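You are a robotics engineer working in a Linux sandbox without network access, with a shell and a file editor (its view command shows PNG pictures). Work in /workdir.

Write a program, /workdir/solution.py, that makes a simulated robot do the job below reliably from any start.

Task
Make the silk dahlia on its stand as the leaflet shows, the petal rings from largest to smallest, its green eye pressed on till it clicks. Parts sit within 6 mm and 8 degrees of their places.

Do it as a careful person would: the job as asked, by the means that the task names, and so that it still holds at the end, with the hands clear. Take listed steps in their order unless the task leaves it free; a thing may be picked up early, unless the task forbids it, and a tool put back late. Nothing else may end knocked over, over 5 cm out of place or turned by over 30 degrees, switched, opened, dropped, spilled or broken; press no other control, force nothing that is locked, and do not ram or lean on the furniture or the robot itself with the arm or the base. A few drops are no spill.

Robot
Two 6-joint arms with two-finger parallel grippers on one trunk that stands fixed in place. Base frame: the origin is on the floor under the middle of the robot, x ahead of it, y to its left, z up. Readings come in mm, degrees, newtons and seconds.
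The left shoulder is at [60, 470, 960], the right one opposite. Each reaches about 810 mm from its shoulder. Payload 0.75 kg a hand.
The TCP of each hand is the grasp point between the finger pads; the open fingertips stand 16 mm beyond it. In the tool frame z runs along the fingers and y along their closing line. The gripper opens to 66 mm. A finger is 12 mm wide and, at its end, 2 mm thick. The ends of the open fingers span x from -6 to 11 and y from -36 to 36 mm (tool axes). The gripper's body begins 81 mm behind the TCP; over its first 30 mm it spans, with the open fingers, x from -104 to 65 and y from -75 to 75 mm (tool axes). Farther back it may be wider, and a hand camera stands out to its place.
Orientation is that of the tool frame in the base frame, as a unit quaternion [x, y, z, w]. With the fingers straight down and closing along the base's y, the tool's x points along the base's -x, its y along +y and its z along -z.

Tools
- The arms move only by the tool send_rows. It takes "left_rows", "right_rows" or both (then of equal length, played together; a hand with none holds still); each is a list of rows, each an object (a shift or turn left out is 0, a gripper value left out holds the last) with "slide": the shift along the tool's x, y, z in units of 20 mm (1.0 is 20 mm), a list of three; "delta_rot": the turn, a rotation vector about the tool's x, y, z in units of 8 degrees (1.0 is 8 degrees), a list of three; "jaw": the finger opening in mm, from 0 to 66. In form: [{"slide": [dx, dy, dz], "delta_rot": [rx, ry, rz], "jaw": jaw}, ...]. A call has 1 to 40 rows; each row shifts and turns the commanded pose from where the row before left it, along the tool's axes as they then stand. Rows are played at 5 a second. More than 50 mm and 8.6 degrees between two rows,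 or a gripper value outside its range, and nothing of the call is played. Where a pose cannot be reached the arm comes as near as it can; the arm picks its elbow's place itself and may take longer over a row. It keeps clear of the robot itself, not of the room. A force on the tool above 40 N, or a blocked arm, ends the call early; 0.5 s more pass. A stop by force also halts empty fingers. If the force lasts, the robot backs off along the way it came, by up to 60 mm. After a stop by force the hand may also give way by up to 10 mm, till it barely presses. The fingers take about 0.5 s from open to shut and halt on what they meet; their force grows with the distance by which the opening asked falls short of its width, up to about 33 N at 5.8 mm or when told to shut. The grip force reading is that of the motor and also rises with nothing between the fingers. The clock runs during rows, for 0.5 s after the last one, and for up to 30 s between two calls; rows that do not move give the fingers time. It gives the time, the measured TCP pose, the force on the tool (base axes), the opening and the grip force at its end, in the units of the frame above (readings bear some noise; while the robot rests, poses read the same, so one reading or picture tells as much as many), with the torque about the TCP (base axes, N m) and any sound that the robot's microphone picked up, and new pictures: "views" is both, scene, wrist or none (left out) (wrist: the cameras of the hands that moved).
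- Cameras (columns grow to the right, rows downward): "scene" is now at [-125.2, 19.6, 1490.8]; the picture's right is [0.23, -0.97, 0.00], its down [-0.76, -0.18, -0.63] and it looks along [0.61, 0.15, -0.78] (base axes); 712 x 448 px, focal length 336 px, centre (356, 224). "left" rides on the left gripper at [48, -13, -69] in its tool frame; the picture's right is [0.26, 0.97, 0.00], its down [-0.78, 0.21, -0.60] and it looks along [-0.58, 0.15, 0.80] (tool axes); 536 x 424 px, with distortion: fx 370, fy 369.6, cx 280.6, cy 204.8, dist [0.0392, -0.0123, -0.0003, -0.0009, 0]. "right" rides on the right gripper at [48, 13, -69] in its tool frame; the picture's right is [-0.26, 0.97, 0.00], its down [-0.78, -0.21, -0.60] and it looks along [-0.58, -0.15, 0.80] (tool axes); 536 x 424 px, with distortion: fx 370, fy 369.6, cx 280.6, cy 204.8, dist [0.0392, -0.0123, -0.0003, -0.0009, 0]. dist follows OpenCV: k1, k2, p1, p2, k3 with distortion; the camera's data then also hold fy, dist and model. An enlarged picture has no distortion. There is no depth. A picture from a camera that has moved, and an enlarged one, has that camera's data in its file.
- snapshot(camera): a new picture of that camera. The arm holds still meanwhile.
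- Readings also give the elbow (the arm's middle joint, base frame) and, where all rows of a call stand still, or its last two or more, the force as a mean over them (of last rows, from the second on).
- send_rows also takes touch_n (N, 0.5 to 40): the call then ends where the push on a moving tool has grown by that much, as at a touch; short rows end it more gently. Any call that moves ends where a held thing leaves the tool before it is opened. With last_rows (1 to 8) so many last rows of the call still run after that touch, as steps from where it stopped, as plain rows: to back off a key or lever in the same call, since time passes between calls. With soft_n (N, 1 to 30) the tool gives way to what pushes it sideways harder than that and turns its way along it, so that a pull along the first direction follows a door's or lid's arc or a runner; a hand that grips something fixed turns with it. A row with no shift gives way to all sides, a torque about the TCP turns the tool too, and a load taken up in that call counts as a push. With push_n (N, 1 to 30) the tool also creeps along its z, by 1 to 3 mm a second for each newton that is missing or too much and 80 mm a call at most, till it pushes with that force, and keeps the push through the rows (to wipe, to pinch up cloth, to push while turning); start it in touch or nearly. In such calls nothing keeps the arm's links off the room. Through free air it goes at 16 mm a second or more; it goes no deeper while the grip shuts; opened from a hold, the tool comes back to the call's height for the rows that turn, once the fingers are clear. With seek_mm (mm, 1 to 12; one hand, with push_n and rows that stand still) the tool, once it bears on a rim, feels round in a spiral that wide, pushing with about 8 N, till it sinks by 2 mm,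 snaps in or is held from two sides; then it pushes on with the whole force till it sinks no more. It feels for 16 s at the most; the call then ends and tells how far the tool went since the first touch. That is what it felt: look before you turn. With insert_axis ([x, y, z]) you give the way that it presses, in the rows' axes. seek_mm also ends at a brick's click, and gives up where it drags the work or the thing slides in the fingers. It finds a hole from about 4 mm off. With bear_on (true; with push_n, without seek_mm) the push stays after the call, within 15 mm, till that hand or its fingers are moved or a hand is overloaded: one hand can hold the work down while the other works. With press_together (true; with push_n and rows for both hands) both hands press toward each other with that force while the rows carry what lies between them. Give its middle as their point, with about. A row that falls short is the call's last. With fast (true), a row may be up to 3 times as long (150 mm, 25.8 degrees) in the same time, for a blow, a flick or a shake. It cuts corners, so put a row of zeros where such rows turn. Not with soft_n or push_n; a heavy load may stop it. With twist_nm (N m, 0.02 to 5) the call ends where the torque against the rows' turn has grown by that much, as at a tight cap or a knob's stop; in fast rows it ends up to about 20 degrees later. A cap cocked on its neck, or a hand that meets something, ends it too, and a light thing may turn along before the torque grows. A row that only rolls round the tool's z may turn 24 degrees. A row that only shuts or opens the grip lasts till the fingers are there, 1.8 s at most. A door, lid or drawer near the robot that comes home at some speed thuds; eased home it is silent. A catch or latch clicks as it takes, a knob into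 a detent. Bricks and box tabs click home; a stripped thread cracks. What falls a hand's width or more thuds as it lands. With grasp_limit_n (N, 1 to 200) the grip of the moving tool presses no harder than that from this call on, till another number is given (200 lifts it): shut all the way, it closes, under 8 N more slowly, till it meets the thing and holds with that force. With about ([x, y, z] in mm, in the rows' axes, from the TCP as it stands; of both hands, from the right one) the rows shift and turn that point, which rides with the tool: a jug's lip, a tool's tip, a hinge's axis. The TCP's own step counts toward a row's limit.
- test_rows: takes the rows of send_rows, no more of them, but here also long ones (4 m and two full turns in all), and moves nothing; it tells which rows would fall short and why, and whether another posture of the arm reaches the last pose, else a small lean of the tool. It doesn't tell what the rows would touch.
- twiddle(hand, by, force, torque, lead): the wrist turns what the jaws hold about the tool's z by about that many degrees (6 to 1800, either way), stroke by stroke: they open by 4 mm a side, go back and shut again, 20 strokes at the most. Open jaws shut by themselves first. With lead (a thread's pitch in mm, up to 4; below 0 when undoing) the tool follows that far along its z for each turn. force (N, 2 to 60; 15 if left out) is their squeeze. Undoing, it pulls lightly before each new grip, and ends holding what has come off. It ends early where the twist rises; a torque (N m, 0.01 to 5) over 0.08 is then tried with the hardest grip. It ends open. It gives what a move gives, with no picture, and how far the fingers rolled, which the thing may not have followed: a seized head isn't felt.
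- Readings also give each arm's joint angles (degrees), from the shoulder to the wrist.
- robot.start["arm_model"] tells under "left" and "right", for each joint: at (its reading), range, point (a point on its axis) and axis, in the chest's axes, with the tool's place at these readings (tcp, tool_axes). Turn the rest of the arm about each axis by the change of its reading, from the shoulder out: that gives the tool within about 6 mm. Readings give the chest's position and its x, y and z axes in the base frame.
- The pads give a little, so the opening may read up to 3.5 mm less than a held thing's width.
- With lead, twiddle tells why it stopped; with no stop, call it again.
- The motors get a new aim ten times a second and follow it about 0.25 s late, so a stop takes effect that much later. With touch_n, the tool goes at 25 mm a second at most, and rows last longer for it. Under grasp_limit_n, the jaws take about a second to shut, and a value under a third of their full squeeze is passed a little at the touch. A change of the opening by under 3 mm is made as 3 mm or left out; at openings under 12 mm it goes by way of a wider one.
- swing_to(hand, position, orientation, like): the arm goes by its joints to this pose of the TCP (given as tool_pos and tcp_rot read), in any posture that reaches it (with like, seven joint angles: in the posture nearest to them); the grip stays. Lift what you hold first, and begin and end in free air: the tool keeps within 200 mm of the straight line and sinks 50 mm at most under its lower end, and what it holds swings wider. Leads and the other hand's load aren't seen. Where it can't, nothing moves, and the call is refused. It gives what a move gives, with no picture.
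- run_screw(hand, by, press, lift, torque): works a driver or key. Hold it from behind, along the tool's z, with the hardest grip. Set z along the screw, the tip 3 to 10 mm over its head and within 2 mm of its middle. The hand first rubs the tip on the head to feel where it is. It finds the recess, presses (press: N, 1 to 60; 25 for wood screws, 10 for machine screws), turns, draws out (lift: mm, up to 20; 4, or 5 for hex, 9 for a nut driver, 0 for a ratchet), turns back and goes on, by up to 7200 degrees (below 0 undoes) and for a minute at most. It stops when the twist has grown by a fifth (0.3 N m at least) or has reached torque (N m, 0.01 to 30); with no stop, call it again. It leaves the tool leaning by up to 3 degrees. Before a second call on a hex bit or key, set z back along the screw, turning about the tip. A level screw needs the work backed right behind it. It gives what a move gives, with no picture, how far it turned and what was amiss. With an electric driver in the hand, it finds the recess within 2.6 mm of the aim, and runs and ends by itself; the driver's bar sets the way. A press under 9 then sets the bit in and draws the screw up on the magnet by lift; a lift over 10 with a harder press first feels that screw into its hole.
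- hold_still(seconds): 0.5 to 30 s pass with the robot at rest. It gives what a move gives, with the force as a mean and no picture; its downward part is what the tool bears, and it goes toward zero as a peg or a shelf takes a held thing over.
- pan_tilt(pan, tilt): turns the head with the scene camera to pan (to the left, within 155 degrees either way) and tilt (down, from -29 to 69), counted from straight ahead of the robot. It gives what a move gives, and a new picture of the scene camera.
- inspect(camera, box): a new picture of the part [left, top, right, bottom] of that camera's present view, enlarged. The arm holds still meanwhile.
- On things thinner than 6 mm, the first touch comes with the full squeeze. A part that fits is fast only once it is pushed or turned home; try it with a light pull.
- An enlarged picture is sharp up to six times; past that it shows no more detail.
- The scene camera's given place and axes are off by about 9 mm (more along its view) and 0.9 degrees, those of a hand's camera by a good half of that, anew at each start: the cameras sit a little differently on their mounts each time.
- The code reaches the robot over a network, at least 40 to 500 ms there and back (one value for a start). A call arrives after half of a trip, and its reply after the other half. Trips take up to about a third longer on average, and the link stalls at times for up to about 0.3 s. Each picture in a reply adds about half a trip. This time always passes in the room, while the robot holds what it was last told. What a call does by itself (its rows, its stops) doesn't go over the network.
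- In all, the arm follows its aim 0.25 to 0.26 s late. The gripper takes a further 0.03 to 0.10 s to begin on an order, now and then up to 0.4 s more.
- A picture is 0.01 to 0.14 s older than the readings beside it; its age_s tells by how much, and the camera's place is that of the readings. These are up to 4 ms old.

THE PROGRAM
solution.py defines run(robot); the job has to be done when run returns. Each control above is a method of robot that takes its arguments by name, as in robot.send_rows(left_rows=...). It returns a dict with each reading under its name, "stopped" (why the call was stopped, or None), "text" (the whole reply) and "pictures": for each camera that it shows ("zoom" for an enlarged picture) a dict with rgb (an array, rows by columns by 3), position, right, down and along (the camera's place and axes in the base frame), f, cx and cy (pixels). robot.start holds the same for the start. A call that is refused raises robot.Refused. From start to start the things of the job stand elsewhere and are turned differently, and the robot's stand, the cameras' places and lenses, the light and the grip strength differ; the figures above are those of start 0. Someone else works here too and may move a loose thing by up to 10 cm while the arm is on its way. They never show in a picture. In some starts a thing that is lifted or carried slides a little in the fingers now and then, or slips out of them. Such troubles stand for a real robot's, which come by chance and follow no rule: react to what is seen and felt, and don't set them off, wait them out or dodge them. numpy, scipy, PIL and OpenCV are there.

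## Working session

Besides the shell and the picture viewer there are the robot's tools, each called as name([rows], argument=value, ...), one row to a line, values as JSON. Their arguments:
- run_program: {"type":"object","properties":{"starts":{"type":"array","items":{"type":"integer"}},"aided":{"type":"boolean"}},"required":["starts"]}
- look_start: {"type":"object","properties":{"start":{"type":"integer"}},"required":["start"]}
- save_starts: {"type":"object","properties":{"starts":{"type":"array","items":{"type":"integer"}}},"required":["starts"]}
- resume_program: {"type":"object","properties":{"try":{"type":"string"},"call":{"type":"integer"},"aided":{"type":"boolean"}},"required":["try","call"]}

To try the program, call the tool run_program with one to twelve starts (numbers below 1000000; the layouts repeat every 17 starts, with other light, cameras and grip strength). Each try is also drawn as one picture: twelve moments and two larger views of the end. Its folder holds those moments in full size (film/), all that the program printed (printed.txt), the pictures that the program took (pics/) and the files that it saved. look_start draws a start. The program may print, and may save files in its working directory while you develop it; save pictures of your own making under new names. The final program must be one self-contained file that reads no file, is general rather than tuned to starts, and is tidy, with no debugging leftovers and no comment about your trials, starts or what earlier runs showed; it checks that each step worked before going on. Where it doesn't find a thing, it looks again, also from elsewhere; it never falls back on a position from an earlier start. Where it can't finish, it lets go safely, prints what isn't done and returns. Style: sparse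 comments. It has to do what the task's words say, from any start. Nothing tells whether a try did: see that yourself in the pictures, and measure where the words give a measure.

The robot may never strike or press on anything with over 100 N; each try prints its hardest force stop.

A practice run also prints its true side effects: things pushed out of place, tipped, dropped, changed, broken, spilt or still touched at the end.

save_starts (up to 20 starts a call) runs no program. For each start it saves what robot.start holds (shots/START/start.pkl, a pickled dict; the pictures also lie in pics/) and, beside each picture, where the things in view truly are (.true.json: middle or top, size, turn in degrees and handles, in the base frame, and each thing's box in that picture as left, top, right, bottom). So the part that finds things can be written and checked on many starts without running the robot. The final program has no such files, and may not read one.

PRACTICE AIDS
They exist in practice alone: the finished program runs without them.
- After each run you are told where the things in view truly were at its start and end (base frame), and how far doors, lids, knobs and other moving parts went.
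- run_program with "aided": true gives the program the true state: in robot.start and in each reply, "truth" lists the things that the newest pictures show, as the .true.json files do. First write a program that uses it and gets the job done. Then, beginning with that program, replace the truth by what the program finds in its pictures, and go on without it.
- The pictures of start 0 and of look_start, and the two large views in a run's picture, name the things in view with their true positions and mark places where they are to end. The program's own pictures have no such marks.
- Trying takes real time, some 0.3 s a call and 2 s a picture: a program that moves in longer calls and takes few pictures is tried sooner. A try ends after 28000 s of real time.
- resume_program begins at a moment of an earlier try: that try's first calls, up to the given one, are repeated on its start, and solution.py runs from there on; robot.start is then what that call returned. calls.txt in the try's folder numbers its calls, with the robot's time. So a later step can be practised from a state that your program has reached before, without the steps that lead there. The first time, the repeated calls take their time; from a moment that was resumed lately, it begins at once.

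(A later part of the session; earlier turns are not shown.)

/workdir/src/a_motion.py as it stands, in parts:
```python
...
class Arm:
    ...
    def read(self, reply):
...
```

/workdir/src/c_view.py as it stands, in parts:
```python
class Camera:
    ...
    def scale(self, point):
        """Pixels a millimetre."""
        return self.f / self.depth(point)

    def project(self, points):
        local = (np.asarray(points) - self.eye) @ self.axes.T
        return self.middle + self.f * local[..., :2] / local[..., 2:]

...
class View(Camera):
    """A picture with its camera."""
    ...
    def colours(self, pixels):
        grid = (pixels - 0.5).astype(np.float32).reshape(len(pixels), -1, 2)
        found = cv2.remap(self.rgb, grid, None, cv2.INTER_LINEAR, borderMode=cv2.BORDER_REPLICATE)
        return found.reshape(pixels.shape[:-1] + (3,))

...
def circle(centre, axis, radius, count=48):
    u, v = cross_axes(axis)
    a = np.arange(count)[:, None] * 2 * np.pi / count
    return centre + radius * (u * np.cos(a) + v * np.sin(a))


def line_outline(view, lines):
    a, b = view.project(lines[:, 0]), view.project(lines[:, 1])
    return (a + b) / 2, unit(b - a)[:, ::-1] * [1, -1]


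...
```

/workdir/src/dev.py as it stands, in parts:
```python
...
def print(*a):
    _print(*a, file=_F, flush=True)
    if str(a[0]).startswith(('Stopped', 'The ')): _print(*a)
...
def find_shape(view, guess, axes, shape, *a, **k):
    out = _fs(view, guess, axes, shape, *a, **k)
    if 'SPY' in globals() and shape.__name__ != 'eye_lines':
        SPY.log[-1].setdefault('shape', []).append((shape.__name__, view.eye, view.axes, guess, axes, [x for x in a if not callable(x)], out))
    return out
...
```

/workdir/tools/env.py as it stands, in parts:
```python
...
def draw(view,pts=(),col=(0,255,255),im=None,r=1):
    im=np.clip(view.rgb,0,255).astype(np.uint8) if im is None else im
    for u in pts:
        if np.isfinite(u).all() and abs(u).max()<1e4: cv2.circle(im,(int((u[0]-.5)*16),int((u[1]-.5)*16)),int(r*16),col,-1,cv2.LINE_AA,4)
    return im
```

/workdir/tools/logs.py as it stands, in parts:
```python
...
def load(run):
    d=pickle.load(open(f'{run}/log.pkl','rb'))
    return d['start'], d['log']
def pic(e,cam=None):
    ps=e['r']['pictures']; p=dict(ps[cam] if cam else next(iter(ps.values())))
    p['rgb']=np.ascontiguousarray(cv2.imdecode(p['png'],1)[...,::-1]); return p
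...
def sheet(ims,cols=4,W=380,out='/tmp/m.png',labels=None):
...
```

View /tmp/m.png

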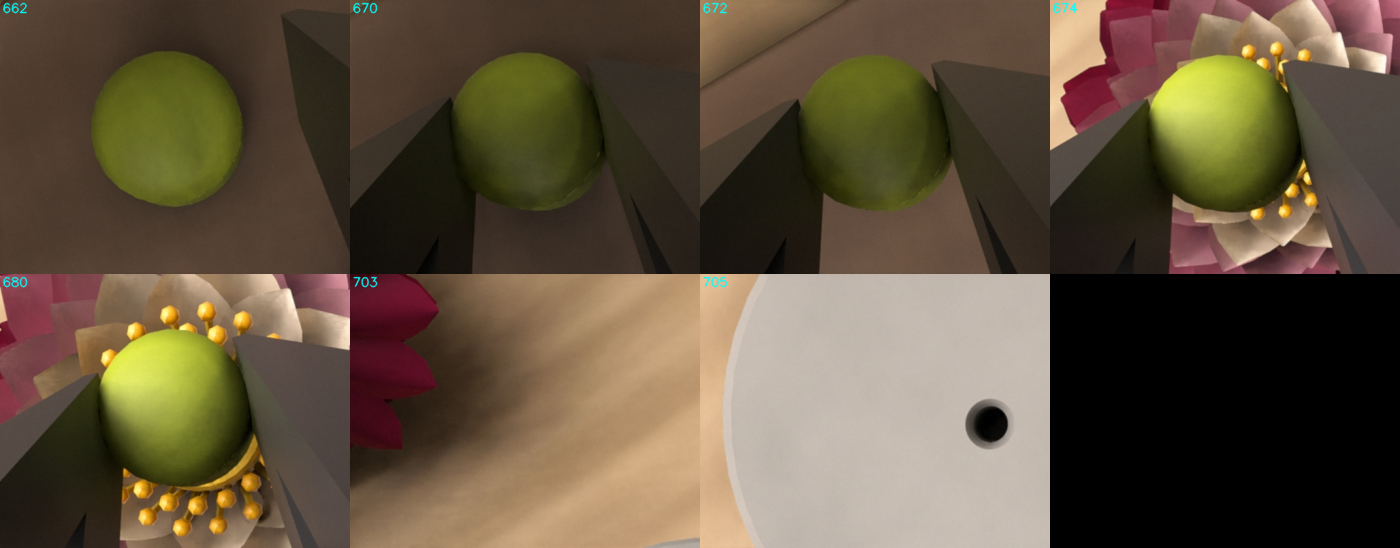

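```bash
cd /workdir && cat tools/env.py tools/logs.py; cat src/c_view.py; python3 - <<'E'
exec(open('/workdir/tools/env.py').read())
ims=[];lab=[]
for run,ns in (('040_start18',(117,118,119,139,140,161)),('040_start30',(113,114,131,132,149,150)),('040_start20',(137,138,139,140,141,163,164,165))):
    s,L=load('runs/'+run)
    for e in L:
        if e['n'] in ns and e['r']['pictures']:
            ims.append(pic(e)['rgb']); lab.append(f"{run[-2:]} {e['n']} {e['args'].get('camera')}")
sheet(ims,4,350,labels=lab)
E
```

```text
import sys,glob; sys.path.insert(0,'/workdir/tools')
from logs import *
for f in sorted(glob.glob('/workdir/src/[a-z]_*.py')): exec(compile(open(f).read(),f,'exec'))
np.set_printoptions(precision=2,suppress=True,linewidth=200)
def draw(view,pts=(),col=(0,255,255),im=None,r=1):
    im=np.clip(view.rgb,0,255).astype(np.uint8) if im is None else im
    for u in pts:
        if np.isfinite(u).all() and abs(u).max()<1e4: cv2.circle(im,(int((u[0]-.5)*16),int((u[1]-.5)*16)),int(r*16),col,-1,cv2.LINE_AA,4)
    return im
import pickle, cv2, glob, numpy as np
def load(run):
    d=pickle.load(open(f'{run}/log.pkl','rb'))
    return d['start'], d['log']
def pic(e,cam=None):
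    ps=e['r']['pictures']; p=dict(ps[cam] if cam else next(iter(ps.values())))
    p['rgb']=np.ascontiguousarray(cv2.imdecode(p['png'],1)[...,::-1]); return p
def last(start='*'): return sorted(glob.glob(f'runs/*_start{start}'))[-1]
def sheet(ims,cols=4,W=380,out='/tmp/m.png',labels=None):
    ims=[cv2.resize(m,(W,int(m.shape[0]*W/m.shape[1])),interpolation=cv2.INTER_AREA) for m in ims]
    H=max(m.shape[0] for m in ims); rows=(len(ims)+cols-1)//cols
    o=np.zeros((rows*H,cols*W,3),np.uint8)
    for i,m in enumerate(ims):
        if m.ndim==2: m=np.dstack([m]*3)
        o[(i//cols)*H:(i//cols)*H+m.shape[0],(i%cols)*W:(i%cols+1)*W]=m
        if labels: cv2.putText(o,str(labels[i]),((i%cols)*W+2,(i//cols)*H+12),0,.42,(0,255,255),1,cv2.LINE_AA)
    cv2.imwrite(out,o[...,::-1])
def plot(panels,out='/tmp/m.png',W=1400,H=300):
    ims=[]
    for x,Y,name in panels:
        im=np.full((H,W,3),255,np.uint8); x=np.array(x,float); Y=np.array(Y,float).reshape(len(x),-1); lo,hi=Y.min(),Y.max()
        X=(40+(x-x.min())/np.ptp(x)*(W-50)).astype(int)
        for v in np.linspace(lo,hi,7):
            y=int(H-10-(v-lo)/(hi-lo)*(H-20)); cv2.line(im,(40,y),(W,y),(220,220,220)); cv2.putText(im,'%.1f'%v,(0,y+4),0,.4,(0,0,0))
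        for k in range(0,len(x),max(1,len(x)//14)): cv2.putText(im,'%g'%x[k],(X[k],H-2),0,.4,(0,0,0))
        for k,c in zip(range(Y.shape[1]),[(0,0,255),(0,160,0),(255,0,0),(0,160,220),(200,0,200),(0,0,0)]):
            P=np.c_[X,(H-10-(Y[:,k]-lo)/(hi-lo)*(H-20)).astype(int)]
            cv2.polylines(im,[P],False,c,1,cv2.LINE_AA)
            for p in P: cv2.circle(im,tuple(map(int,p)),2,c,-1)
        cv2.putText(im,name,(60,14),0,.5,(0,0,0)); ims.append(im)
    cv2.imwrite(out,np.vstack(ims))


class Camera:
    """A pinhole camera."""

    def __init__(self, eye, axes, f, middle, size):
        self.eye, self.axes, self.f = np.array(eye, float), np.array(axes, float), f
        self.middle, self.size = np.array(middle), np.array(size)

    def depth(self, points):
        return (points - self.eye) @ self.axes[2]

    def scale(self, point):
        """Pixels a millimetre."""
        return self.f / self.depth(point)

    def project(self, points):
        local = (np.asarray(points) - self.eye) @ self.axes.T
        return self.middle + self.f * local[..., :2] / local[..., 2:]

    def ray(self, pixels):
        local = (np.asarray(pixels) - self.middle) / self.f
        return local @ self.axes[:2] + self.axes[2]

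    def on_plane(self, pixels, point, normal=UP):
        ray = self.ray(pixels)
        return self.eye + ray * ((point - self.eye) @ normal / (ray @ normal))[..., None]

    def shows(self, pixels):
        return ((pixels > 1) & (pixels < self.size - 1)).all(-1)

    def box(self, points, border=0.0):
        """The box round these points, for an enlarged picture."""
        points = np.atleast_2d(points)
        pixels, border = self.project(points), border * self.scale(points.mean(0))
        low, high = pixels.min(0) - border, pixels.max(0) + border
        half = np.clip(((high - low) / self.size).max(), 1 / 6, 1) * self.size / 2
        middle = np.clip((low + high) / 2, half, self.size - half)
        return np.r_[middle - half, middle + half].tolist()


class View(Camera):
    """A picture with its camera."""

    def __init__(self, pic):
        rgb = pic["rgb"]
        super().__init__(pic["position"], [pic["right"], pic["down"], pic["along"]], pic["f"],
                         [pic["cx"], pic["cy"]], rgb.shape[1::-1])
        self.rgb = cv2.GaussianBlur(rgb.astype(np.float32), (0, 0), 0.8)

    def colours(self, pixels):
        grid = (pixels - 0.5).astype(np.float32).reshape(len(pixels), -1, 2)
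        found = cv2.remap(self.rgb, grid, None, cv2.INTER_LINEAR, borderMode=cv2.BORDER_REPLICATE)
        return found.reshape(pixels.shape[:-1] + (3,))

    def edges(self, pixels, normals, reach):
        """Offset and strength of the sharpest colour step along each normal."""
        steps = np.arange(-reach - 1, reach + 1.01, 0.5)
        strip = self.colours(pixels[:, None] + normals[:, None] * steps[:, None])
        slope = norm(strip[:, 4:] - strip[:, :-4]) / 2
        peak = np.clip(slope.argmax(1), 1, slope.shape[1] - 2)
        a, b, c = (slope[np.arange(len(peak)), peak + k] for k in (-1, 0, 1))
        offset = steps[peak + 2] + 0.25 * np.clip((a - c) / np.minimum(a - 2 * b + c, -1e-6), -2, 2)
        return offset, b * ((b >= a) & (b >= c) & self.shows(pixels))


def circle(centre, axis, radius, count=48):
    u, v = cross_axes(axis)
    a = np.arange(count)[:, None] * 2 * np.pi / count
    return centre + radius * (u * np.cos(a) + v * np.sin(a))


def line_outline(view, lines):
    a, b = view.project(lines[:, 0]), view.project(lines[:, 1])
    return (a + b) / 2, unit(b - a)[:, ::-1] * [1, -1]


def circle_lines(centre, axis, radius, count=48):
    points = circle(centre, axis, radius, count)
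    return np.stack([points, np.roll(points, -1, 0)], 1)


def hull_lines(view, corners, closed, step):
    """A convex shape's outline in short pieces, without the edges between corners from `closed` on."""
    pixels = view.project(corners)
    hull = cv2.convexHull(pixels.astype(np.float32), returnPoints=False).ravel()
    lines = []
    for a, b in zip(hull, np.roll(hull, -1)):
        if min(a, b) < closed:
            count = int(norm(pixels[a] - pixels[b]) / view.scale(corners[a]) / step) + 1
            points = np.linspace(corners[a], corners[b], count + 1)
            lines += zip(points[:-1], points[1:])
    return np.array(lines)


def turned_lines(view, top, axis, profile, step, open_end=False):
    """The outline of a convex turned shape, given as (radius, depth below its top)."""
    corners = np.vstack([circle(top - axis * depth, axis, radius) for radius, depth in profile])
    return hull_lines(view, corners, len(corners) - 48 * open_end, step)


def fit_shape(views, shape, top, axis, reaches, doubt=(10, 5)):
    """Shift and tilt shape(view, top, axis) onto the edges; also gives the share of it that lies on one.

    The doubt about the given pose is in mm and degrees."""
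    first = top, axis
    for reach in reaches:
        marks = []
        for view in views:
            lines = shape(view, top, axis)
            pixels, normals = line_outline(view, lines)
            offset, strength = view.edges(pixels, normals, reach)
            good = strength > 1.0
            marks.append((view, lines.mean(1)[good] - top, (pixels + normals * offset[:, None])[good], normals[good], len(good)))
        sides = np.array(cross_axes(axis))

        def misses(x):
            R = turn(x[3:] @ sides)
            return np.concatenate([np.sum((view.project(top + x[:3] + points @ R.T) - pixels) * normals, 1)
                                   for view, points, pixels, normals, _ in marks])

        def errors(x):
            miss = misses(x) / max(0.6, reach / 6)
            return np.r_[np.sign(miss) * np.sqrt(np.log1p(miss ** 2)), (top + x[:3] - first[0]) / doubt[0],
                         np.degrees(turn(x[3:] @ sides) @ axis - first[1]) / doubt[1]]

        x = least_squares(errors, np.zeros(5), max_nfev=15, xtol=1e-4, ftol=1e-4).x
        share = np.sum(np.abs(misses(x)) < 1.3) / sum(mark[4] for mark in marks)
        top, axis = top + x[:3], turn(x[3:] @ sides) @ axis
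    return top, axis, share
```

View /tmp/m.png

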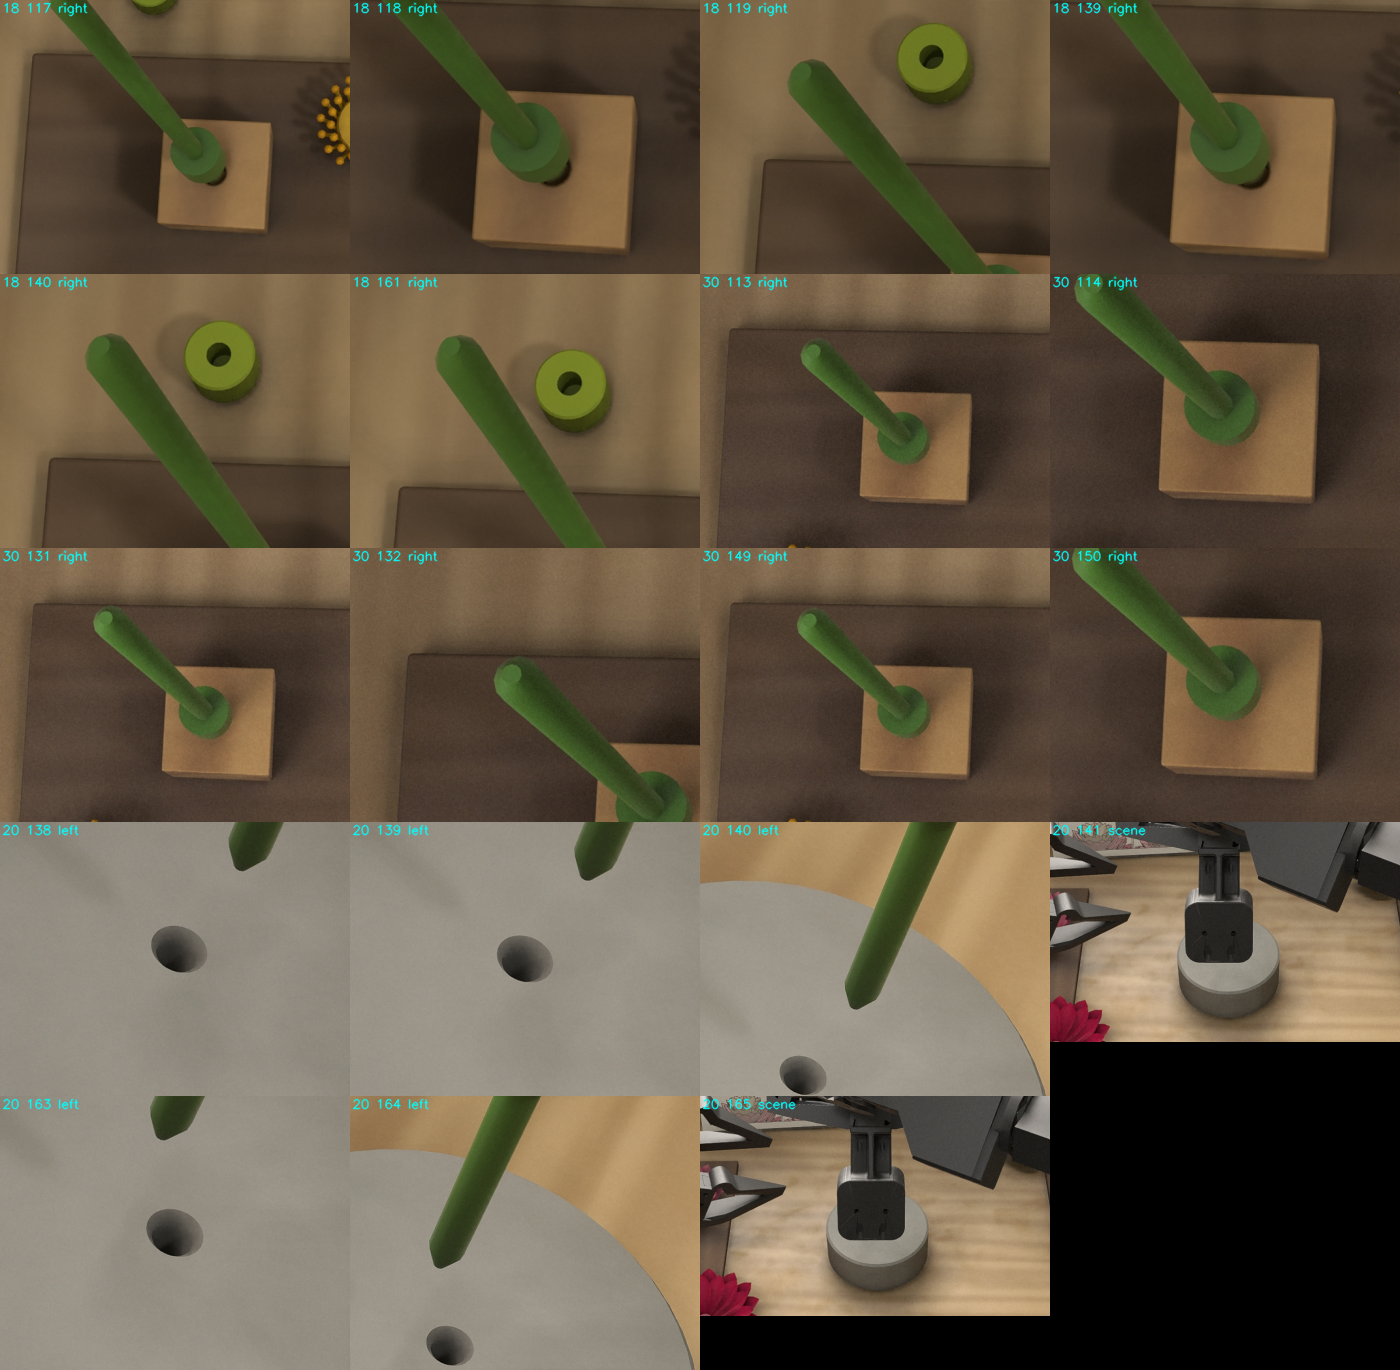

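```bash
cd /workdir && cat src/dev.py; cat src/b_plan.py; cat tools/bores.py | head -50
```

```text
import pickle as _pickle, traceback as _tb, time as _time
class Spy:
    def __init__(s, robot):
        s._r = robot; s.start = robot.start; s.Refused = robot.Refused; s.log = []; s.tag = None; s.n = 0; s.truth = {}
        s.t = 0
    def __getattr__(s, name):
        f = getattr(s._r, name)
        def call(**k):
            s.n += 1
            r = f(**k)
            e = {a: b for a, b in r.items() if a not in ('pictures', 'arm_model')}
            e['pictures'] = {c: {**{a: b for a, b in p.items() if a != 'rgb'}, 'png': cv2.imencode('.jpg', p['rgb'][..., ::-1], [cv2.IMWRITE_JPEG_QUALITY, 96, cv2.IMWRITE_JPEG_SAMPLING_FACTOR, cv2.IMWRITE_JPEG_SAMPLING_FACTOR_444])[1]} for c, p in (r.get('pictures') or {}).items()}
            s.t = r.get('t', s.t)
            if r.get('heard'): print('  [%d] HEARD' % s.n, r['heard'])
            if r.get('stopped'): print('  [%d] STOP' % s.n, r['stopped'])
            s.log.append(dict(n=s.n, call=name, args=k, tag=s.tag, r=e))
            return r
        return call
    def save(s):
        _pickle.dump(dict(start=s.start, log=s.log), open('log.pkl', 'wb'))
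np.set_printoptions(precision=2, suppress=True, linewidth=200)
_F = open('notes.txt', 'w')
_print = print
def print(*a):
    _print(*a, file=_F, flush=True)
    if str(a[0]).startswith(('Stopped', 'The ')): _print(*a)
def note(*a): print('  [%d]' % SPY.n, *a)
_run = run
def run(robot):
    global SPY
    SPY = Spy(robot)
    try:
        _run(SPY)
    except Exception:
        print(_tb.format_exc()); _print(_tb.format_exc()[-300:])
    SPY.save()
    print('END calls', SPY.n, 'cpu', round(_time.process_time()))
_fs = find_shape
def find_shape(view, guess, axes, shape, *a, **k):
    out = _fs(view, guess, axes, shape, *a, **k)
    if 'SPY' in globals() and shape.__name__ != 'eye_lines':
        SPY.log[-1].setdefault('shape', []).append((shape.__name__, view.eye, view.axes, guess, axes, [x for x in a if not callable(x)], out))
    return out
_fb = find_bore
def find_bore(view, *a):
    out = _fb(view, *a)
    if 'SPY' in globals(): SPY.log[-1].setdefault('bore', []).append((view.eye, view.axes, a, out))
    return out


TABLE = 740.0
BOARD, STAND_TOP = TABLE + 8, TABLE + 40
AREA = (200, 860), (-640, 660)
PARK = np.array([0, -35, 115, 0, 90, 0.0])
# The hand as balls in tool axes: x, y, z, radius.
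HAND_BALLS = np.array(
    [(0, s * y, z, r) for s in (-1, 1) for y, z, r in ((20, -25, 19), (24, -52, 28), (28, -90, 28), (58, -90, 26))]
    + [(52, 0, -76, 27), (-84, 12, -112, 26), (-84, -12, -112, 26), (-50, 0, -115, 24), (0, 0, -92, 30),
       (0, 0, -130, 38), (0, 0, -165, 38), (0, 0, -200, 42)], float)
NO_LOAD = np.array([[0, 0, 8, 8.0]])


def gap_to(points, posts):
    """Distance from points to upright posts (x, y, radius, top); below zero inside."""
    gap = np.full(points.shape[:-1], np.inf)
    for x, y, radius, top in posts:
        aside, above = norm(points[..., :2] - [x, y]) - radius, points[..., 2] - top
        gap = np.minimum(gap, np.hypot(np.maximum(aside, 0), np.maximum(above, 0)) + np.minimum(np.maximum(aside, above), 0))
    return gap


def body(arm, q, load=np.zeros((0, 4))):
    """Centres and radii of the balls that make up the forearm, the hand and its load."""
    elbow, wrist, tcp, R = arm.chain(np.atleast_2d(q))
    balls = np.vstack([HAND_BALLS, load])
    hand = tcp[:, None] + np.einsum("nij,kj->nki", R, balls[:, :3])
    links = wrist[:, None] + (elbow - wrist)[:, None] * np.linspace(0.15, 1, 6)[:, None]
    return np.concatenate([hand, links], 1), np.r_[balls[:, 3], [38] * 6]


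def shadow(arm, q):
    """An arm as posts for the other one to keep off."""
    points, radii = body(arm, q, NO_LOAD)
    return [(x, y, radius + 10, z + radius + 10) for (x, y, z), radius in zip(points[0], radii)]


def clearance(arm, q, posts, load=np.zeros((0, 4))):
    """Least gap between the arm with its load and the table, the robot's platform or the posts."""
    points, radii = body(arm, q, load)
    gap = np.minimum(points[..., 2] - TABLE - 8, gap_to(points, [*posts, (*arm.shoulder[:2], 75, 1000)]))
    gap = np.minimum(gap, np.hypot(np.maximum(points[..., 0] - 180, 0), np.maximum(points[..., 2] - 836, 0)))
    return (gap - radii).min(1)


def rate_poses(arm, p, R, posts):
    """Joint angles and a cost for each pose; the cost is infinite where it can't be used."""
    q = arm.ik(p, R)
    gap, margin = clearance(arm, q, posts), arm.margin(q)
    cost = (np.maximum(25 - gap, 0) / 8) ** 2 + (np.maximum(14 - margin, 0) / 5) ** 2
    cost += (np.maximum(32 - q[:, 4], 0) / 7) ** 2 + (q[:, 3] / 70) ** 2
    return q, np.where((gap > 3) & (margin > 0) & (q[:, 4] > 12), cost, np.inf)


def route(arm, goal, posts, load=NO_LOAD):
    """A path of joint angles to the goal that keeps off the posts."""
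    def lifted(q, height):
        p, R = arm.fk(q)
        path = [q]
        for z in np.arange(p[2] + 30, height + 30, 30):
            for pull in (0, 15, 30, 60):
                spot = np.r_[p[:2], min(z, height)] - heading(q[0]) * pull
                step = arm.ik(spot, R, path[-1])
                if arm.margin(step) > 0:
                    p = spot
                    path.append(step)
                    break
        return path

    ends = arm.fk(np.array([arm.q, goal]))[0]
    tight = clearance(arm, [arm.q, goal], posts, load)
    best = None
    for height in (0, 830, 880, 930, 970, 1000, 1030, 1060, 1100, 1150):
        rise, fall = lifted(arm.q, height), lifted(goal, height)[::-1]
        path = np.array([*rise[1:], *arm.arc(rise[-1], fall[0]), *fall[1:]])
        dense = np.linspace(np.vstack([arm.q, path[:-1]]), path, 4)[1:].reshape(-1, 6)
        tcp = arm.fk(dense)[0]
        away = norm(tcp[:, None, :2] - ends[:, :2])
        spare = clearance(arm, dense, posts, load) - np.minimum((tight + 0.5 * away).min(1) - 4, 25)
        spare = min(spare.min(), (tcp[:, 2] - np.minimum((ends[:, 2] + away).min(1) - 5, 825)).min())
        if best is None or spare > best[0] + 1:
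            best = spare, path
        if spare >= 0:
            break
    return best[1]
exec(open('/workdir/tools/env.py').read())
def dataset(pattern):
    D=[]
    for run in sorted(glob.glob(pattern)):
        s,L=load(run)
        for e in L:
            for eye,axes,a,out in e.get('bore',[]):
                D.append(dict(run=run,n=e['n'],e=e,eye=eye,axes=axes,a=a,out=out))
    return D
def view_of(d):
    v=View(pic(d['e'])); v.eye,v.axes=d['eye'],d['axes']; return v
def show(d,out,gain=True):
    v=view_of(d); im=np.clip(v.rgb*(min(2.5,130/v.rgb.mean()) if gain else 1),0,255).astype(np.uint8)
    (top,axis),_=out[0]
    draw(v,v.project(circle(top,axis,d['a'][2],24)),im=im,r=1.5); draw(v,v.project(circle(top,axis,d['a'][3],24)),(255,255,0),im=im,r=1.5)
    c=np.clip(v.project(d['a'][0] if out[1]==0 else top),0,v.size).astype(int); h=int(min(210,v.scale(top)*9.5))
    return cv2.getRectSubPix(im,(2*h,2*h),tuple(map(float,c)))
```

```bash
cd /workdir && cat src/f_table.py; du -sh runs; df -h /workdir | tail -1
```

```text
PINE = np.array([170, 142, 106])


def blurred(image, width):
    return cv2.GaussianBlur(image.astype(np.float32), (0, 0), width, borderType=cv2.BORDER_REPLICATE)


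def room(mask):
    """The distance from each pixel to the nearest one outside the mask."""
    return cv2.distanceTransform(mask.astype(np.uint8), cv2.DIST_L2, 5)


def peaks(score, least, apart):
    """Pixels of the score's peaks, the highest first."""
    rows, columns = np.nonzero((score > least) & (score == ndimage.maximum_filter(score, apart)))
    found = []
    for k in np.argsort(-score[rows, columns])[:200]:
        if all(norm(pixel - [columns[k], rows[k]]) > apart / 2 for pixel in found):
            found.append(np.array([columns[k], rows[k]], float))
    return found


def match(image, shape, reach, turns, step=2):
    """How much more of the image lies inside shape(u, v) than round it, and at which turn most so."""
    small = cv2.resize(image.astype(np.float32), None, fx=1 / step, fy=1 / step, interpolation=cv2.INTER_AREA)
    y, x = np.mgrid[-reach // step:reach // step + 1, -reach // step:reach // step + 1] * step
    scores = []
    for c, s, _ in heading(turns):
        inside, outside = shape(x * c + y * s, y * c - x * s)
        scores.append(cv2.filter2D(small, -1, np.float32(inside / inside.sum() - outside / outside.sum())))
    size = image.shape[::-1]
    return cv2.resize(np.max(scores, 0), size), cv2.resize(np.float32(turns)[np.argmax(scores, 0)], size, interpolation=cv2.INTER_NEAREST)


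def collar_shape(u, v):
    leaves = np.hypot((np.abs(u) - 34) / 27, v / 15)
    return (leaves < 0.9) | (np.hypot(u, v) < 6), (leaves > 1.2) & (leaves < 1.5) & (np.abs(u) > 10)


def leaflet_shape(u, v):
    inside = (np.abs(u) < 200) & (v > 0) & (v < 50)
    return inside, ~inside & (np.abs(u) < 250) & (v > -16) & (v < 50)


class Table(View):
    """Pictures from one place, joined to a view straight down with a pixel to the millimetre of the table."""

    def __init__(self, views):
        eye, corner = views[0].eye, np.array(AREA)[::-1, 0]
        Camera.__init__(self, eye, [[0, 1, 0], [1, 0, 0], -UP], eye[2] - TABLE, eye[1::-1] - corner, np.ptp(AREA, 1)[::-1])
        self.pixels = np.dstack(np.indices(self.size[::-1])[::-1]) + 0.5
        self.points = self.place(self.pixels, TABLE)
        total, weights = 0.0, 1e-6
        for view in views:
            pixels = view.project(self.points)
            weight = np.clip(np.minimum(pixels, view.size - pixels).min(-1), 0, 20) * (view.depth(self.points) > 0)
            total, weights = total + view.colours(pixels) * weight[..., None], weights + weight
        self.open = weights > 2
        rgb = total / weights[..., None]
        self.rgb = blurred(rgb * PINE / np.median(rgb[self.open], 0), 0.7)
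        hue, self.saturation, self.value = cv2.split(cv2.cvtColor(self.rgb / 255, cv2.COLOR_RGB2HSV))
        self.hue = (hue + 90) % 360 - 90

    def place(self, pixels, z):
        return self.on_plane(pixels, UP * z)

    def coloured(self, low, high, saturation):
        return self.open & (self.hue > low) & (self.hue < high) & (self.saturation > saturation)

    def outline(self, points):
        mask = np.zeros(self.open.shape, np.uint8)
        return cv2.fillConvexPoly(mask, cv2.convexHull(self.project(points).astype(np.int32)), 1) > 0

    def covered(self, posts):
        """What lies in or behind these posts."""
        mask = np.zeros(self.open.shape, bool)
        for x, y, radius, top in posts:
            mask |= self.outline(np.vstack([circle([x, y, z], UP, radius) for z in (TABLE, min(top, self.eye[2] - 60))]))
        return mask

    def leaflet(self):
        """Posts along the leaflet, found by its long pale lower edge."""
        pale = np.clip((0.3 - self.saturation) / 0.15, 0, 1) * self.open * (self.points[..., 0] > 500)
        score, turns = match(pale, leaflet_shape, 256, np.arange(-30, 31, 2.0), 4)
        for pixel in peaks(score, 0.3, 200)[:1]:
            c, s, _ = heading(turns[int(pixel[1]), int(pixel[0])])
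            return [(*self.place(pixel + [u * c - 58 * s, u * s + 58 * c], TABLE)[:2], 66, 1005) for u in range(-180, 181, 20)]
        return []

    def stand(self, guess, spread):
        """The middle of the stand's top."""
        def is_grey(view, top, axis):
            columns, rows = np.clip(view.project(circle(top, axis, 42)), 0, view.size - 1).astype(int).T
            return np.percentile(self.saturation[rows, columns], 20) < 0.2

        top, _, share = find_shape(self, guess, [UP], rim_lines, 2, spread, is_grey, 0.1, 20)
        return self.place(self.project(top), STAND_TOP) if share > 0.3 else None

    def stem(self):
        """The tip of the stem where it stands in its block."""
        green = self.coloured(52, 150, 0.25)
        thin = green & (room(room(green) < 5) > 7)
        heights = np.arange(-KNOB - 10, 11, 2)
        tips = self.place(self.pixels[thin][::2], BOARD + STEM_LENGTH)
        pixels = self.project(tips[:, None] + UP * heights[:, None]) - 0.5
        along = ndimage.map_coordinates(np.float32(room(~thin) < 3), np.moveaxis(pixels, -1, 0)[::-1], order=0)
        score = along @ np.where((heights > -KNOB) & (heights < 0), 1, -1) / len(heights)
        return tips[np.argmax(score)] if score.max(initial=0) > 0.55 else None

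    def greens(self, collars, posts):
        """Pixels that may be leaf collars, and those that may be the calyx."""
        green, found = self.coloured(76, 150, 0.25) & ~self.covered(posts), []
        green = room(room(green) < 4) <= 4
        for _ in range(collars):
            score, turns = match(green, collar_shape, 80, np.arange(0, 180, 10.0))
            for pixel in peaks(score, 0.55, 60)[:1]:
                c, s, _ = heading(turns[int(pixel[1]), int(pixel[0])])
                offsets = self.pixels - pixel
                green &= np.hypot((offsets @ [c, s] / 68) ** 2, (offsets @ [-s, c] / 25) ** 2) > 1
                found.append(pixel)
        rest = peaks(blurred(green, 12), 0.07, 45)
        return found + rest[::-1], rest

    def pinks(self):
        """The middle and width of each pink patch; patches that touch are parted at their neck."""
        pink = ndimage.binary_fill_holes(self.coloured(-60, 10, 0.2))
        depth, labels = blurred(room(pink), 4), ndimage.label(pink)[0]
        seeds = np.array(peaks(depth, 7, 51)).reshape(-1, 2)
        cells = tuple(seeds.astype(int).T[::-1])
        found = []
        for k, label in enumerate(labels[cells]):
            pixels = self.pixels[labels == label]
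            pixels = pixels[np.argmin(norm(pixels[:, None] - seeds) - depth[cells] + 1e4 * (labels[cells] != label), 1) == k]
            if len(pixels) > 300:
                points = self.place(cv2.convexHull(np.float32(pixels))[:, 0], BOARD + 18)
                points = across(points, unit(points.mean(0) - self.eye))
                found.append((pixels.mean(0), norm(points[:, None] - points).max()))
        return found

    def creams(self, posts):
        """The cream ring hardly differs from the table but by the edges of its petals."""
        plain = self.open & (self.hue > 12) & (self.hue < 55) & (self.saturation < 0.62) & ~self.covered(posts)
        light = np.log(self.value + 0.05)
        gy, gx = np.gradient(light - blurred(light, 2.5))
        strength = np.hypot(gx, gy) + 1e-6
        weight = np.clip(strength / 0.012 - 0.6, 0, 1) * (room(plain) > 7) * (self.value > 0.9 * blurred(self.value, 14))
        xx, xy, yy = (blurred(weight * a * b / strength ** 2, 11) for a, b in ((gx, gx), (gx, gy), (gy, gy)))
        self.dbg = score = xx + yy - np.hypot(xx - yy, 2 * xy)
        return peaks(score, 0.14, 50)[:3]

    def find(self, parts, posts):
        """Places at which each part may lie, the likeliest first; the posts are things that could pass for one."""
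        collars, calyxes = self.greens(sum(part.colour == "leaf" for part in parts), posts)
        pixels = {"leaf": collars, "green": calyxes, "cream": self.creams(posts),
                  "yellow": peaks(blurred(self.coloured(30, 52, 0.68), 8), 0.15, 40),
                  "lime": peaks(blurred(room(self.coloured(52, 78, 0.5)) > 2.5, 5), 0.15, 30)}
        found = {part: pixels.get(part.colour, []) for part in parts}
        rings, pinks = [part for part in parts if part.colour == "pink"], self.pinks()
        misfit = np.array([[width - 0.965 * ring.size for _, width in pinks] for ring in rings]).reshape(len(rings), len(pinks))
        for ring, pink in zip(*linear_sum_assignment(np.minimum(misfit ** 2, 900))):
            if -30 < misfit[ring, pink] < 10:
                found[rings[ring]] = [pinks[pink][0]]
        return {part: [np.r_[self.place(pixel, BOARD + (part.length + part.rim) * 0.6)[:2], BOARD + part.length] for pixel in found[part]]
                for part in parts}

    def free_spot(self, shoulder, radius):
        """A bare place on the table, well within an arm's reach."""
        bare = self.coloured(30, 45, 0.1) & (np.abs(self.value - blurred(self.value, 5)) < 0.15 * self.value)
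        gap = room(np.pad(blurred(bare, 1.5) > 0.5, 1))[1:-1, 1:-1] - radius
        cost = np.maximum(35 - gap, 0) * 10 + np.abs(norm(self.points[..., :2] - shoulder[:2]) - 470) + 200 * (self.points[..., 0] < 340)
        return self.points.reshape(-1, 3)[np.argmin(cost)]
2.7G	runs
/dev/vda        252G  4.1G   78G   6% /
```

```bash
cd /workdir && cat > tools/tips.py <<'E'
exec(open('/workdir/tools/env.py').read())
def dataset(pattern,name='tip_lines'):
    D=[]
    for run in sorted(glob.glob(pattern)):
        try: s,L=load(run)
        except Exception: continue
        for e in L:
            for nm,eye,axes,guess,ax,a,out in e.get('shape',[]):
                if nm==name: D.append(dict(run=run[5:],n=e['n'],e=e,eye=eye,axes=axes,guess=guess,ax=ax,a=a,out=out))
    return D
def view_of(d):
    v=View(pic(d['e'])); v.eye,v.axes=d['eye'],d['axes']; return v
def show(d,out,shape=None,h=6):
    v=view_of(d); im=np.clip(v.rgb*min(2.5,110/v.rgb.mean()),0,255).astype(np.uint8)
    top,axis,_=out
    draw(v,line_outline(v,(shape or tip_lines)(v,top,axis))[0][::2],im=im,r=.7)
    c=np.clip(v.project(top),0,v.size).astype(int); h=int(min(210,v.scale(top)*h))
    return cv2.getRectSubPix(im,(2*h,2*h),tuple(map(float,c)))
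E
python3 - <<'E'
exec(open('/workdir/tools/tips.py').read())
D=dataset('runs/0[34]*')
print(len(D), sorted(set(d['run'] for d in D)))
sh=np.array([d['out'][2] for d in D]); print(np.histogram(sh,np.arange(0,1.01,.1)))
low=[d for d in D if 0<d['out'][2]<0.8]
low.sort(key=lambda d:d['out'][2])
sheet([show(d,d['out']) for d in low[:24]],6,233,labels=[f"{d['run']} {d['n']} {d['out'][2]:.2f}" for d in low[:24]])
E
```

```text
320 ['039_start18', '039_start20', '039_start22', '039_start23', '039_start25', '039_start30', '040_start18', '040_start20', '040_start22', '040_start23', '040_start25']
(array([  6,   0,   0,   0,   4,   2,   0,  16,  53, 239]), array([0. , 0.1, 0.2, 0.3, 0.4, 0.5, 0.6, 0.7, 0.8, 0.9, 1. ]))
```

View /tmp/m.png

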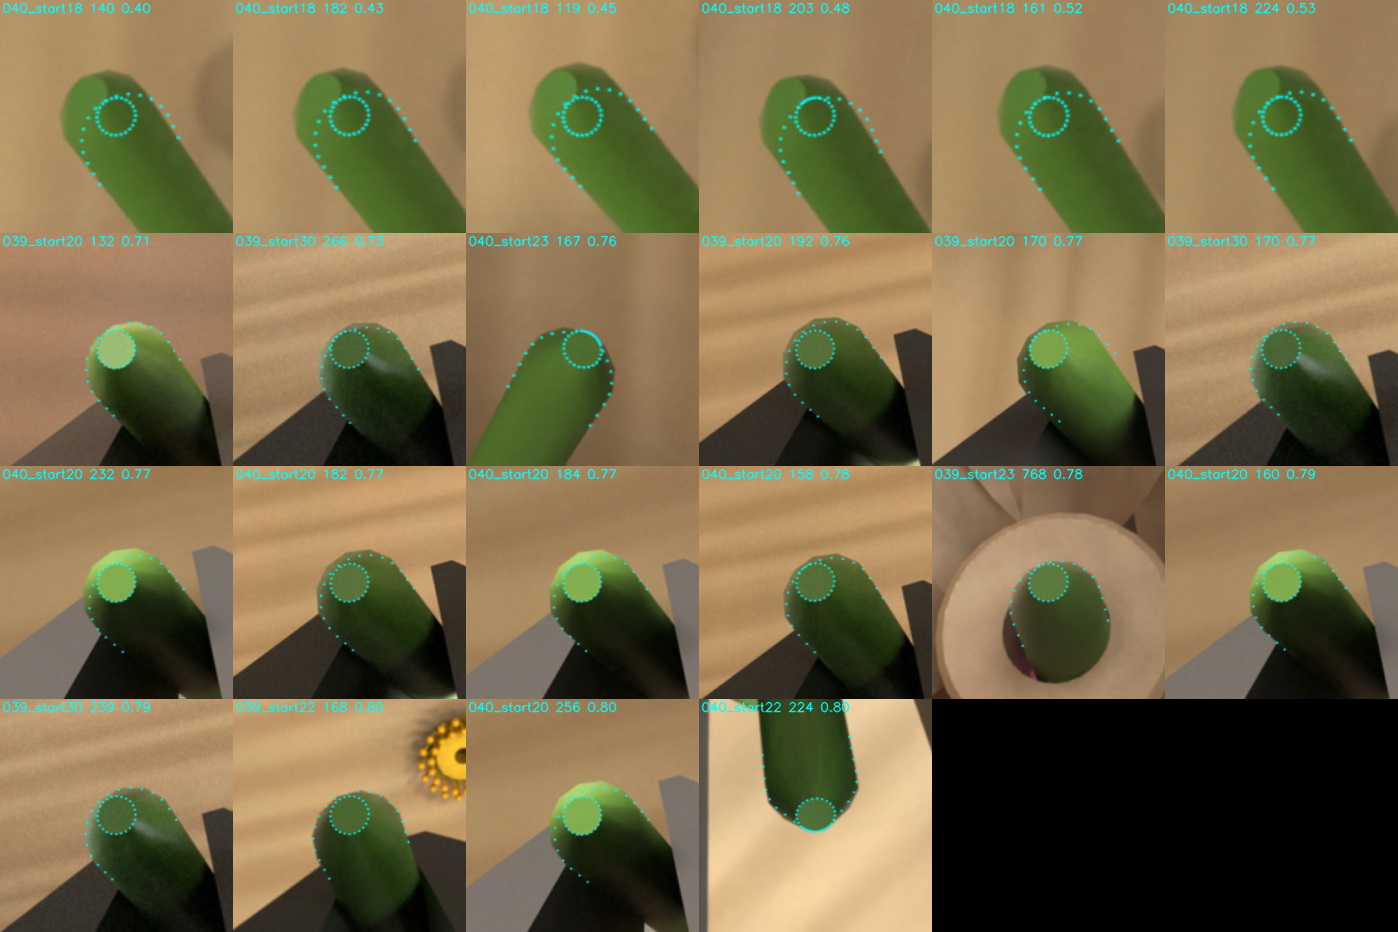

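```bash
cd /workdir && python3 - <<'E'
exec(open('/workdir/tools/tips.py').read())
D=dataset('runs/040_start18')
for d in D:
    v=view_of(d)
    out=find_shape(v,d['guess'],d['ax'],tip_lines,*d['a'])
    print(d['n'],out[0]-d['guess'],out[2],np.median(v.colours(v.project(circle(out[0],out[1],.6,16))),0), np.median(v.rgb.reshape(-1,3),0))
D=dataset('runs/0[34]*')
import collections
R=collections.defaultdict(list)
for d in D:
    if d['out'][2]>.7:
        v=view_of(d); c=np.median(v.colours(v.project(circle(d['out'][0],d['out'][1],.6,16))),0); R[d['run']].append([c[0]/c[1],c[2]/c[1]])
for k,v in R.items(): print(k,np.min(v,0),np.max(v,0))
E
```

```text
119 [ 7.91 -6.48 -5.3 ] 0.5121951219512195 [53.73 75.56 27.34] [104.11  87.02  56.72]
140 [ 1.74 -4.08 -5.56] 0.4939759036144578 [119.91 100.01  71.44] [115.9   97.55  66.15]
161 [ 7.28 -5.73 -2.43] 0.5294117647058824 [57.7  81.32 31.12] [124.12 102.56  70.82]
182 [-8.62  2.52 24.28] 0.7195121951219512 [44.45 49.76 11.4 ] [121.62 102.59  70.23]
203 [-9.45  6.59 23.6 ] 0.7529411764705882 [42.16 48.16 11.56] [123.26 101.11  69.65]
224 [ 7.38 -5.7  -2.48] 0.5882352941176471 [57.4  81.14 30.28] [122.04 100.45  69.13]
039_start18 [0.71 0.45] [0.82 0.67]
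039_start20 [0.71 0.43] [0.82 0.61]
039_start22 [0.71 0.46] [0.83 0.64]
039_start23 [0.71 0.42] [0.82 0.61]
039_start25 [0.74 0.47] [0.84 0.62]
039_start30 [0.67 0.42] [0.74 0.53]
040_start20 [0.74 0.43] [0.82 0.61]
040_start22 [0.71 0.48] [0.83 0.64]
040_start23 [0.72 0.43] [0.84 0.66]
040_start25 [0.74 0.45] [0.86 0.62]
```

```bash
cd /workdir && python3 - <<'E'
import sys; sys.path.insert(0,'/workdir/tools')
from logs import *
for run in sorted(glob.glob('runs/040*'))+sorted(glob.glob('runs/039*')):
    s,L=load(run); lastT=None
    print(run)
    for e in L[:135]:
        T=[(t['centre'],t.get('tilt')) for t in e['r'].get('truth',[]) if t['name']=='dahlia stem']
        if T and T!=lastT:
            lastT=T; print('  ',e['n'],e['call'],e['r']['t'],T,e['r']['right_tool_pos'])
            if T[0][0][2]>845: break
E
```

```text
runs/040_start18
   1 swing_to 2.0 [([570.0, -413.0, 837.0], 2)] [335.5, -304.9, 995.2]
   73 send_rows 115.1 [([572.0, -419.0, 837.0], 5)] [499.7, -352.1, 841.0]
runs/040_start20
   1 swing_to 2.0 [([552.0, -358.0, 837.0], 2)] [348.6, -229.5, 1081.1]
   130 send_rows 205.3 [([553.0, -358.0, 837.0], 2)] [563.4, -369.4, 918.4]
   132 send_rows 208.0 [([554.0, -357.0, 889.0], 3)] [563.9, -369.6, 970.5]
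runs/040_start22
   1 swing_to 2.5 [([558.0, -400.0, 837.0], 2)] [399.6, -326.8, 1011.2]
   132 send_rows 228.3 [([558.0, -399.0, 888.0], 2)] [564.7, -413.2, 968.6]
runs/040_start23
   1 swing_to 2.1 [([552.0, -358.0, 837.0], 2)] [354.2, -221.3, 1036.9]
   126 send_rows 209.7 [([552.0, -357.0, 837.0], 2)] [556.9, -365.9, 909.2]Traceback (most recent call last):
  File "<stdin>", line 9, in <module>
KeyError: 't'
```

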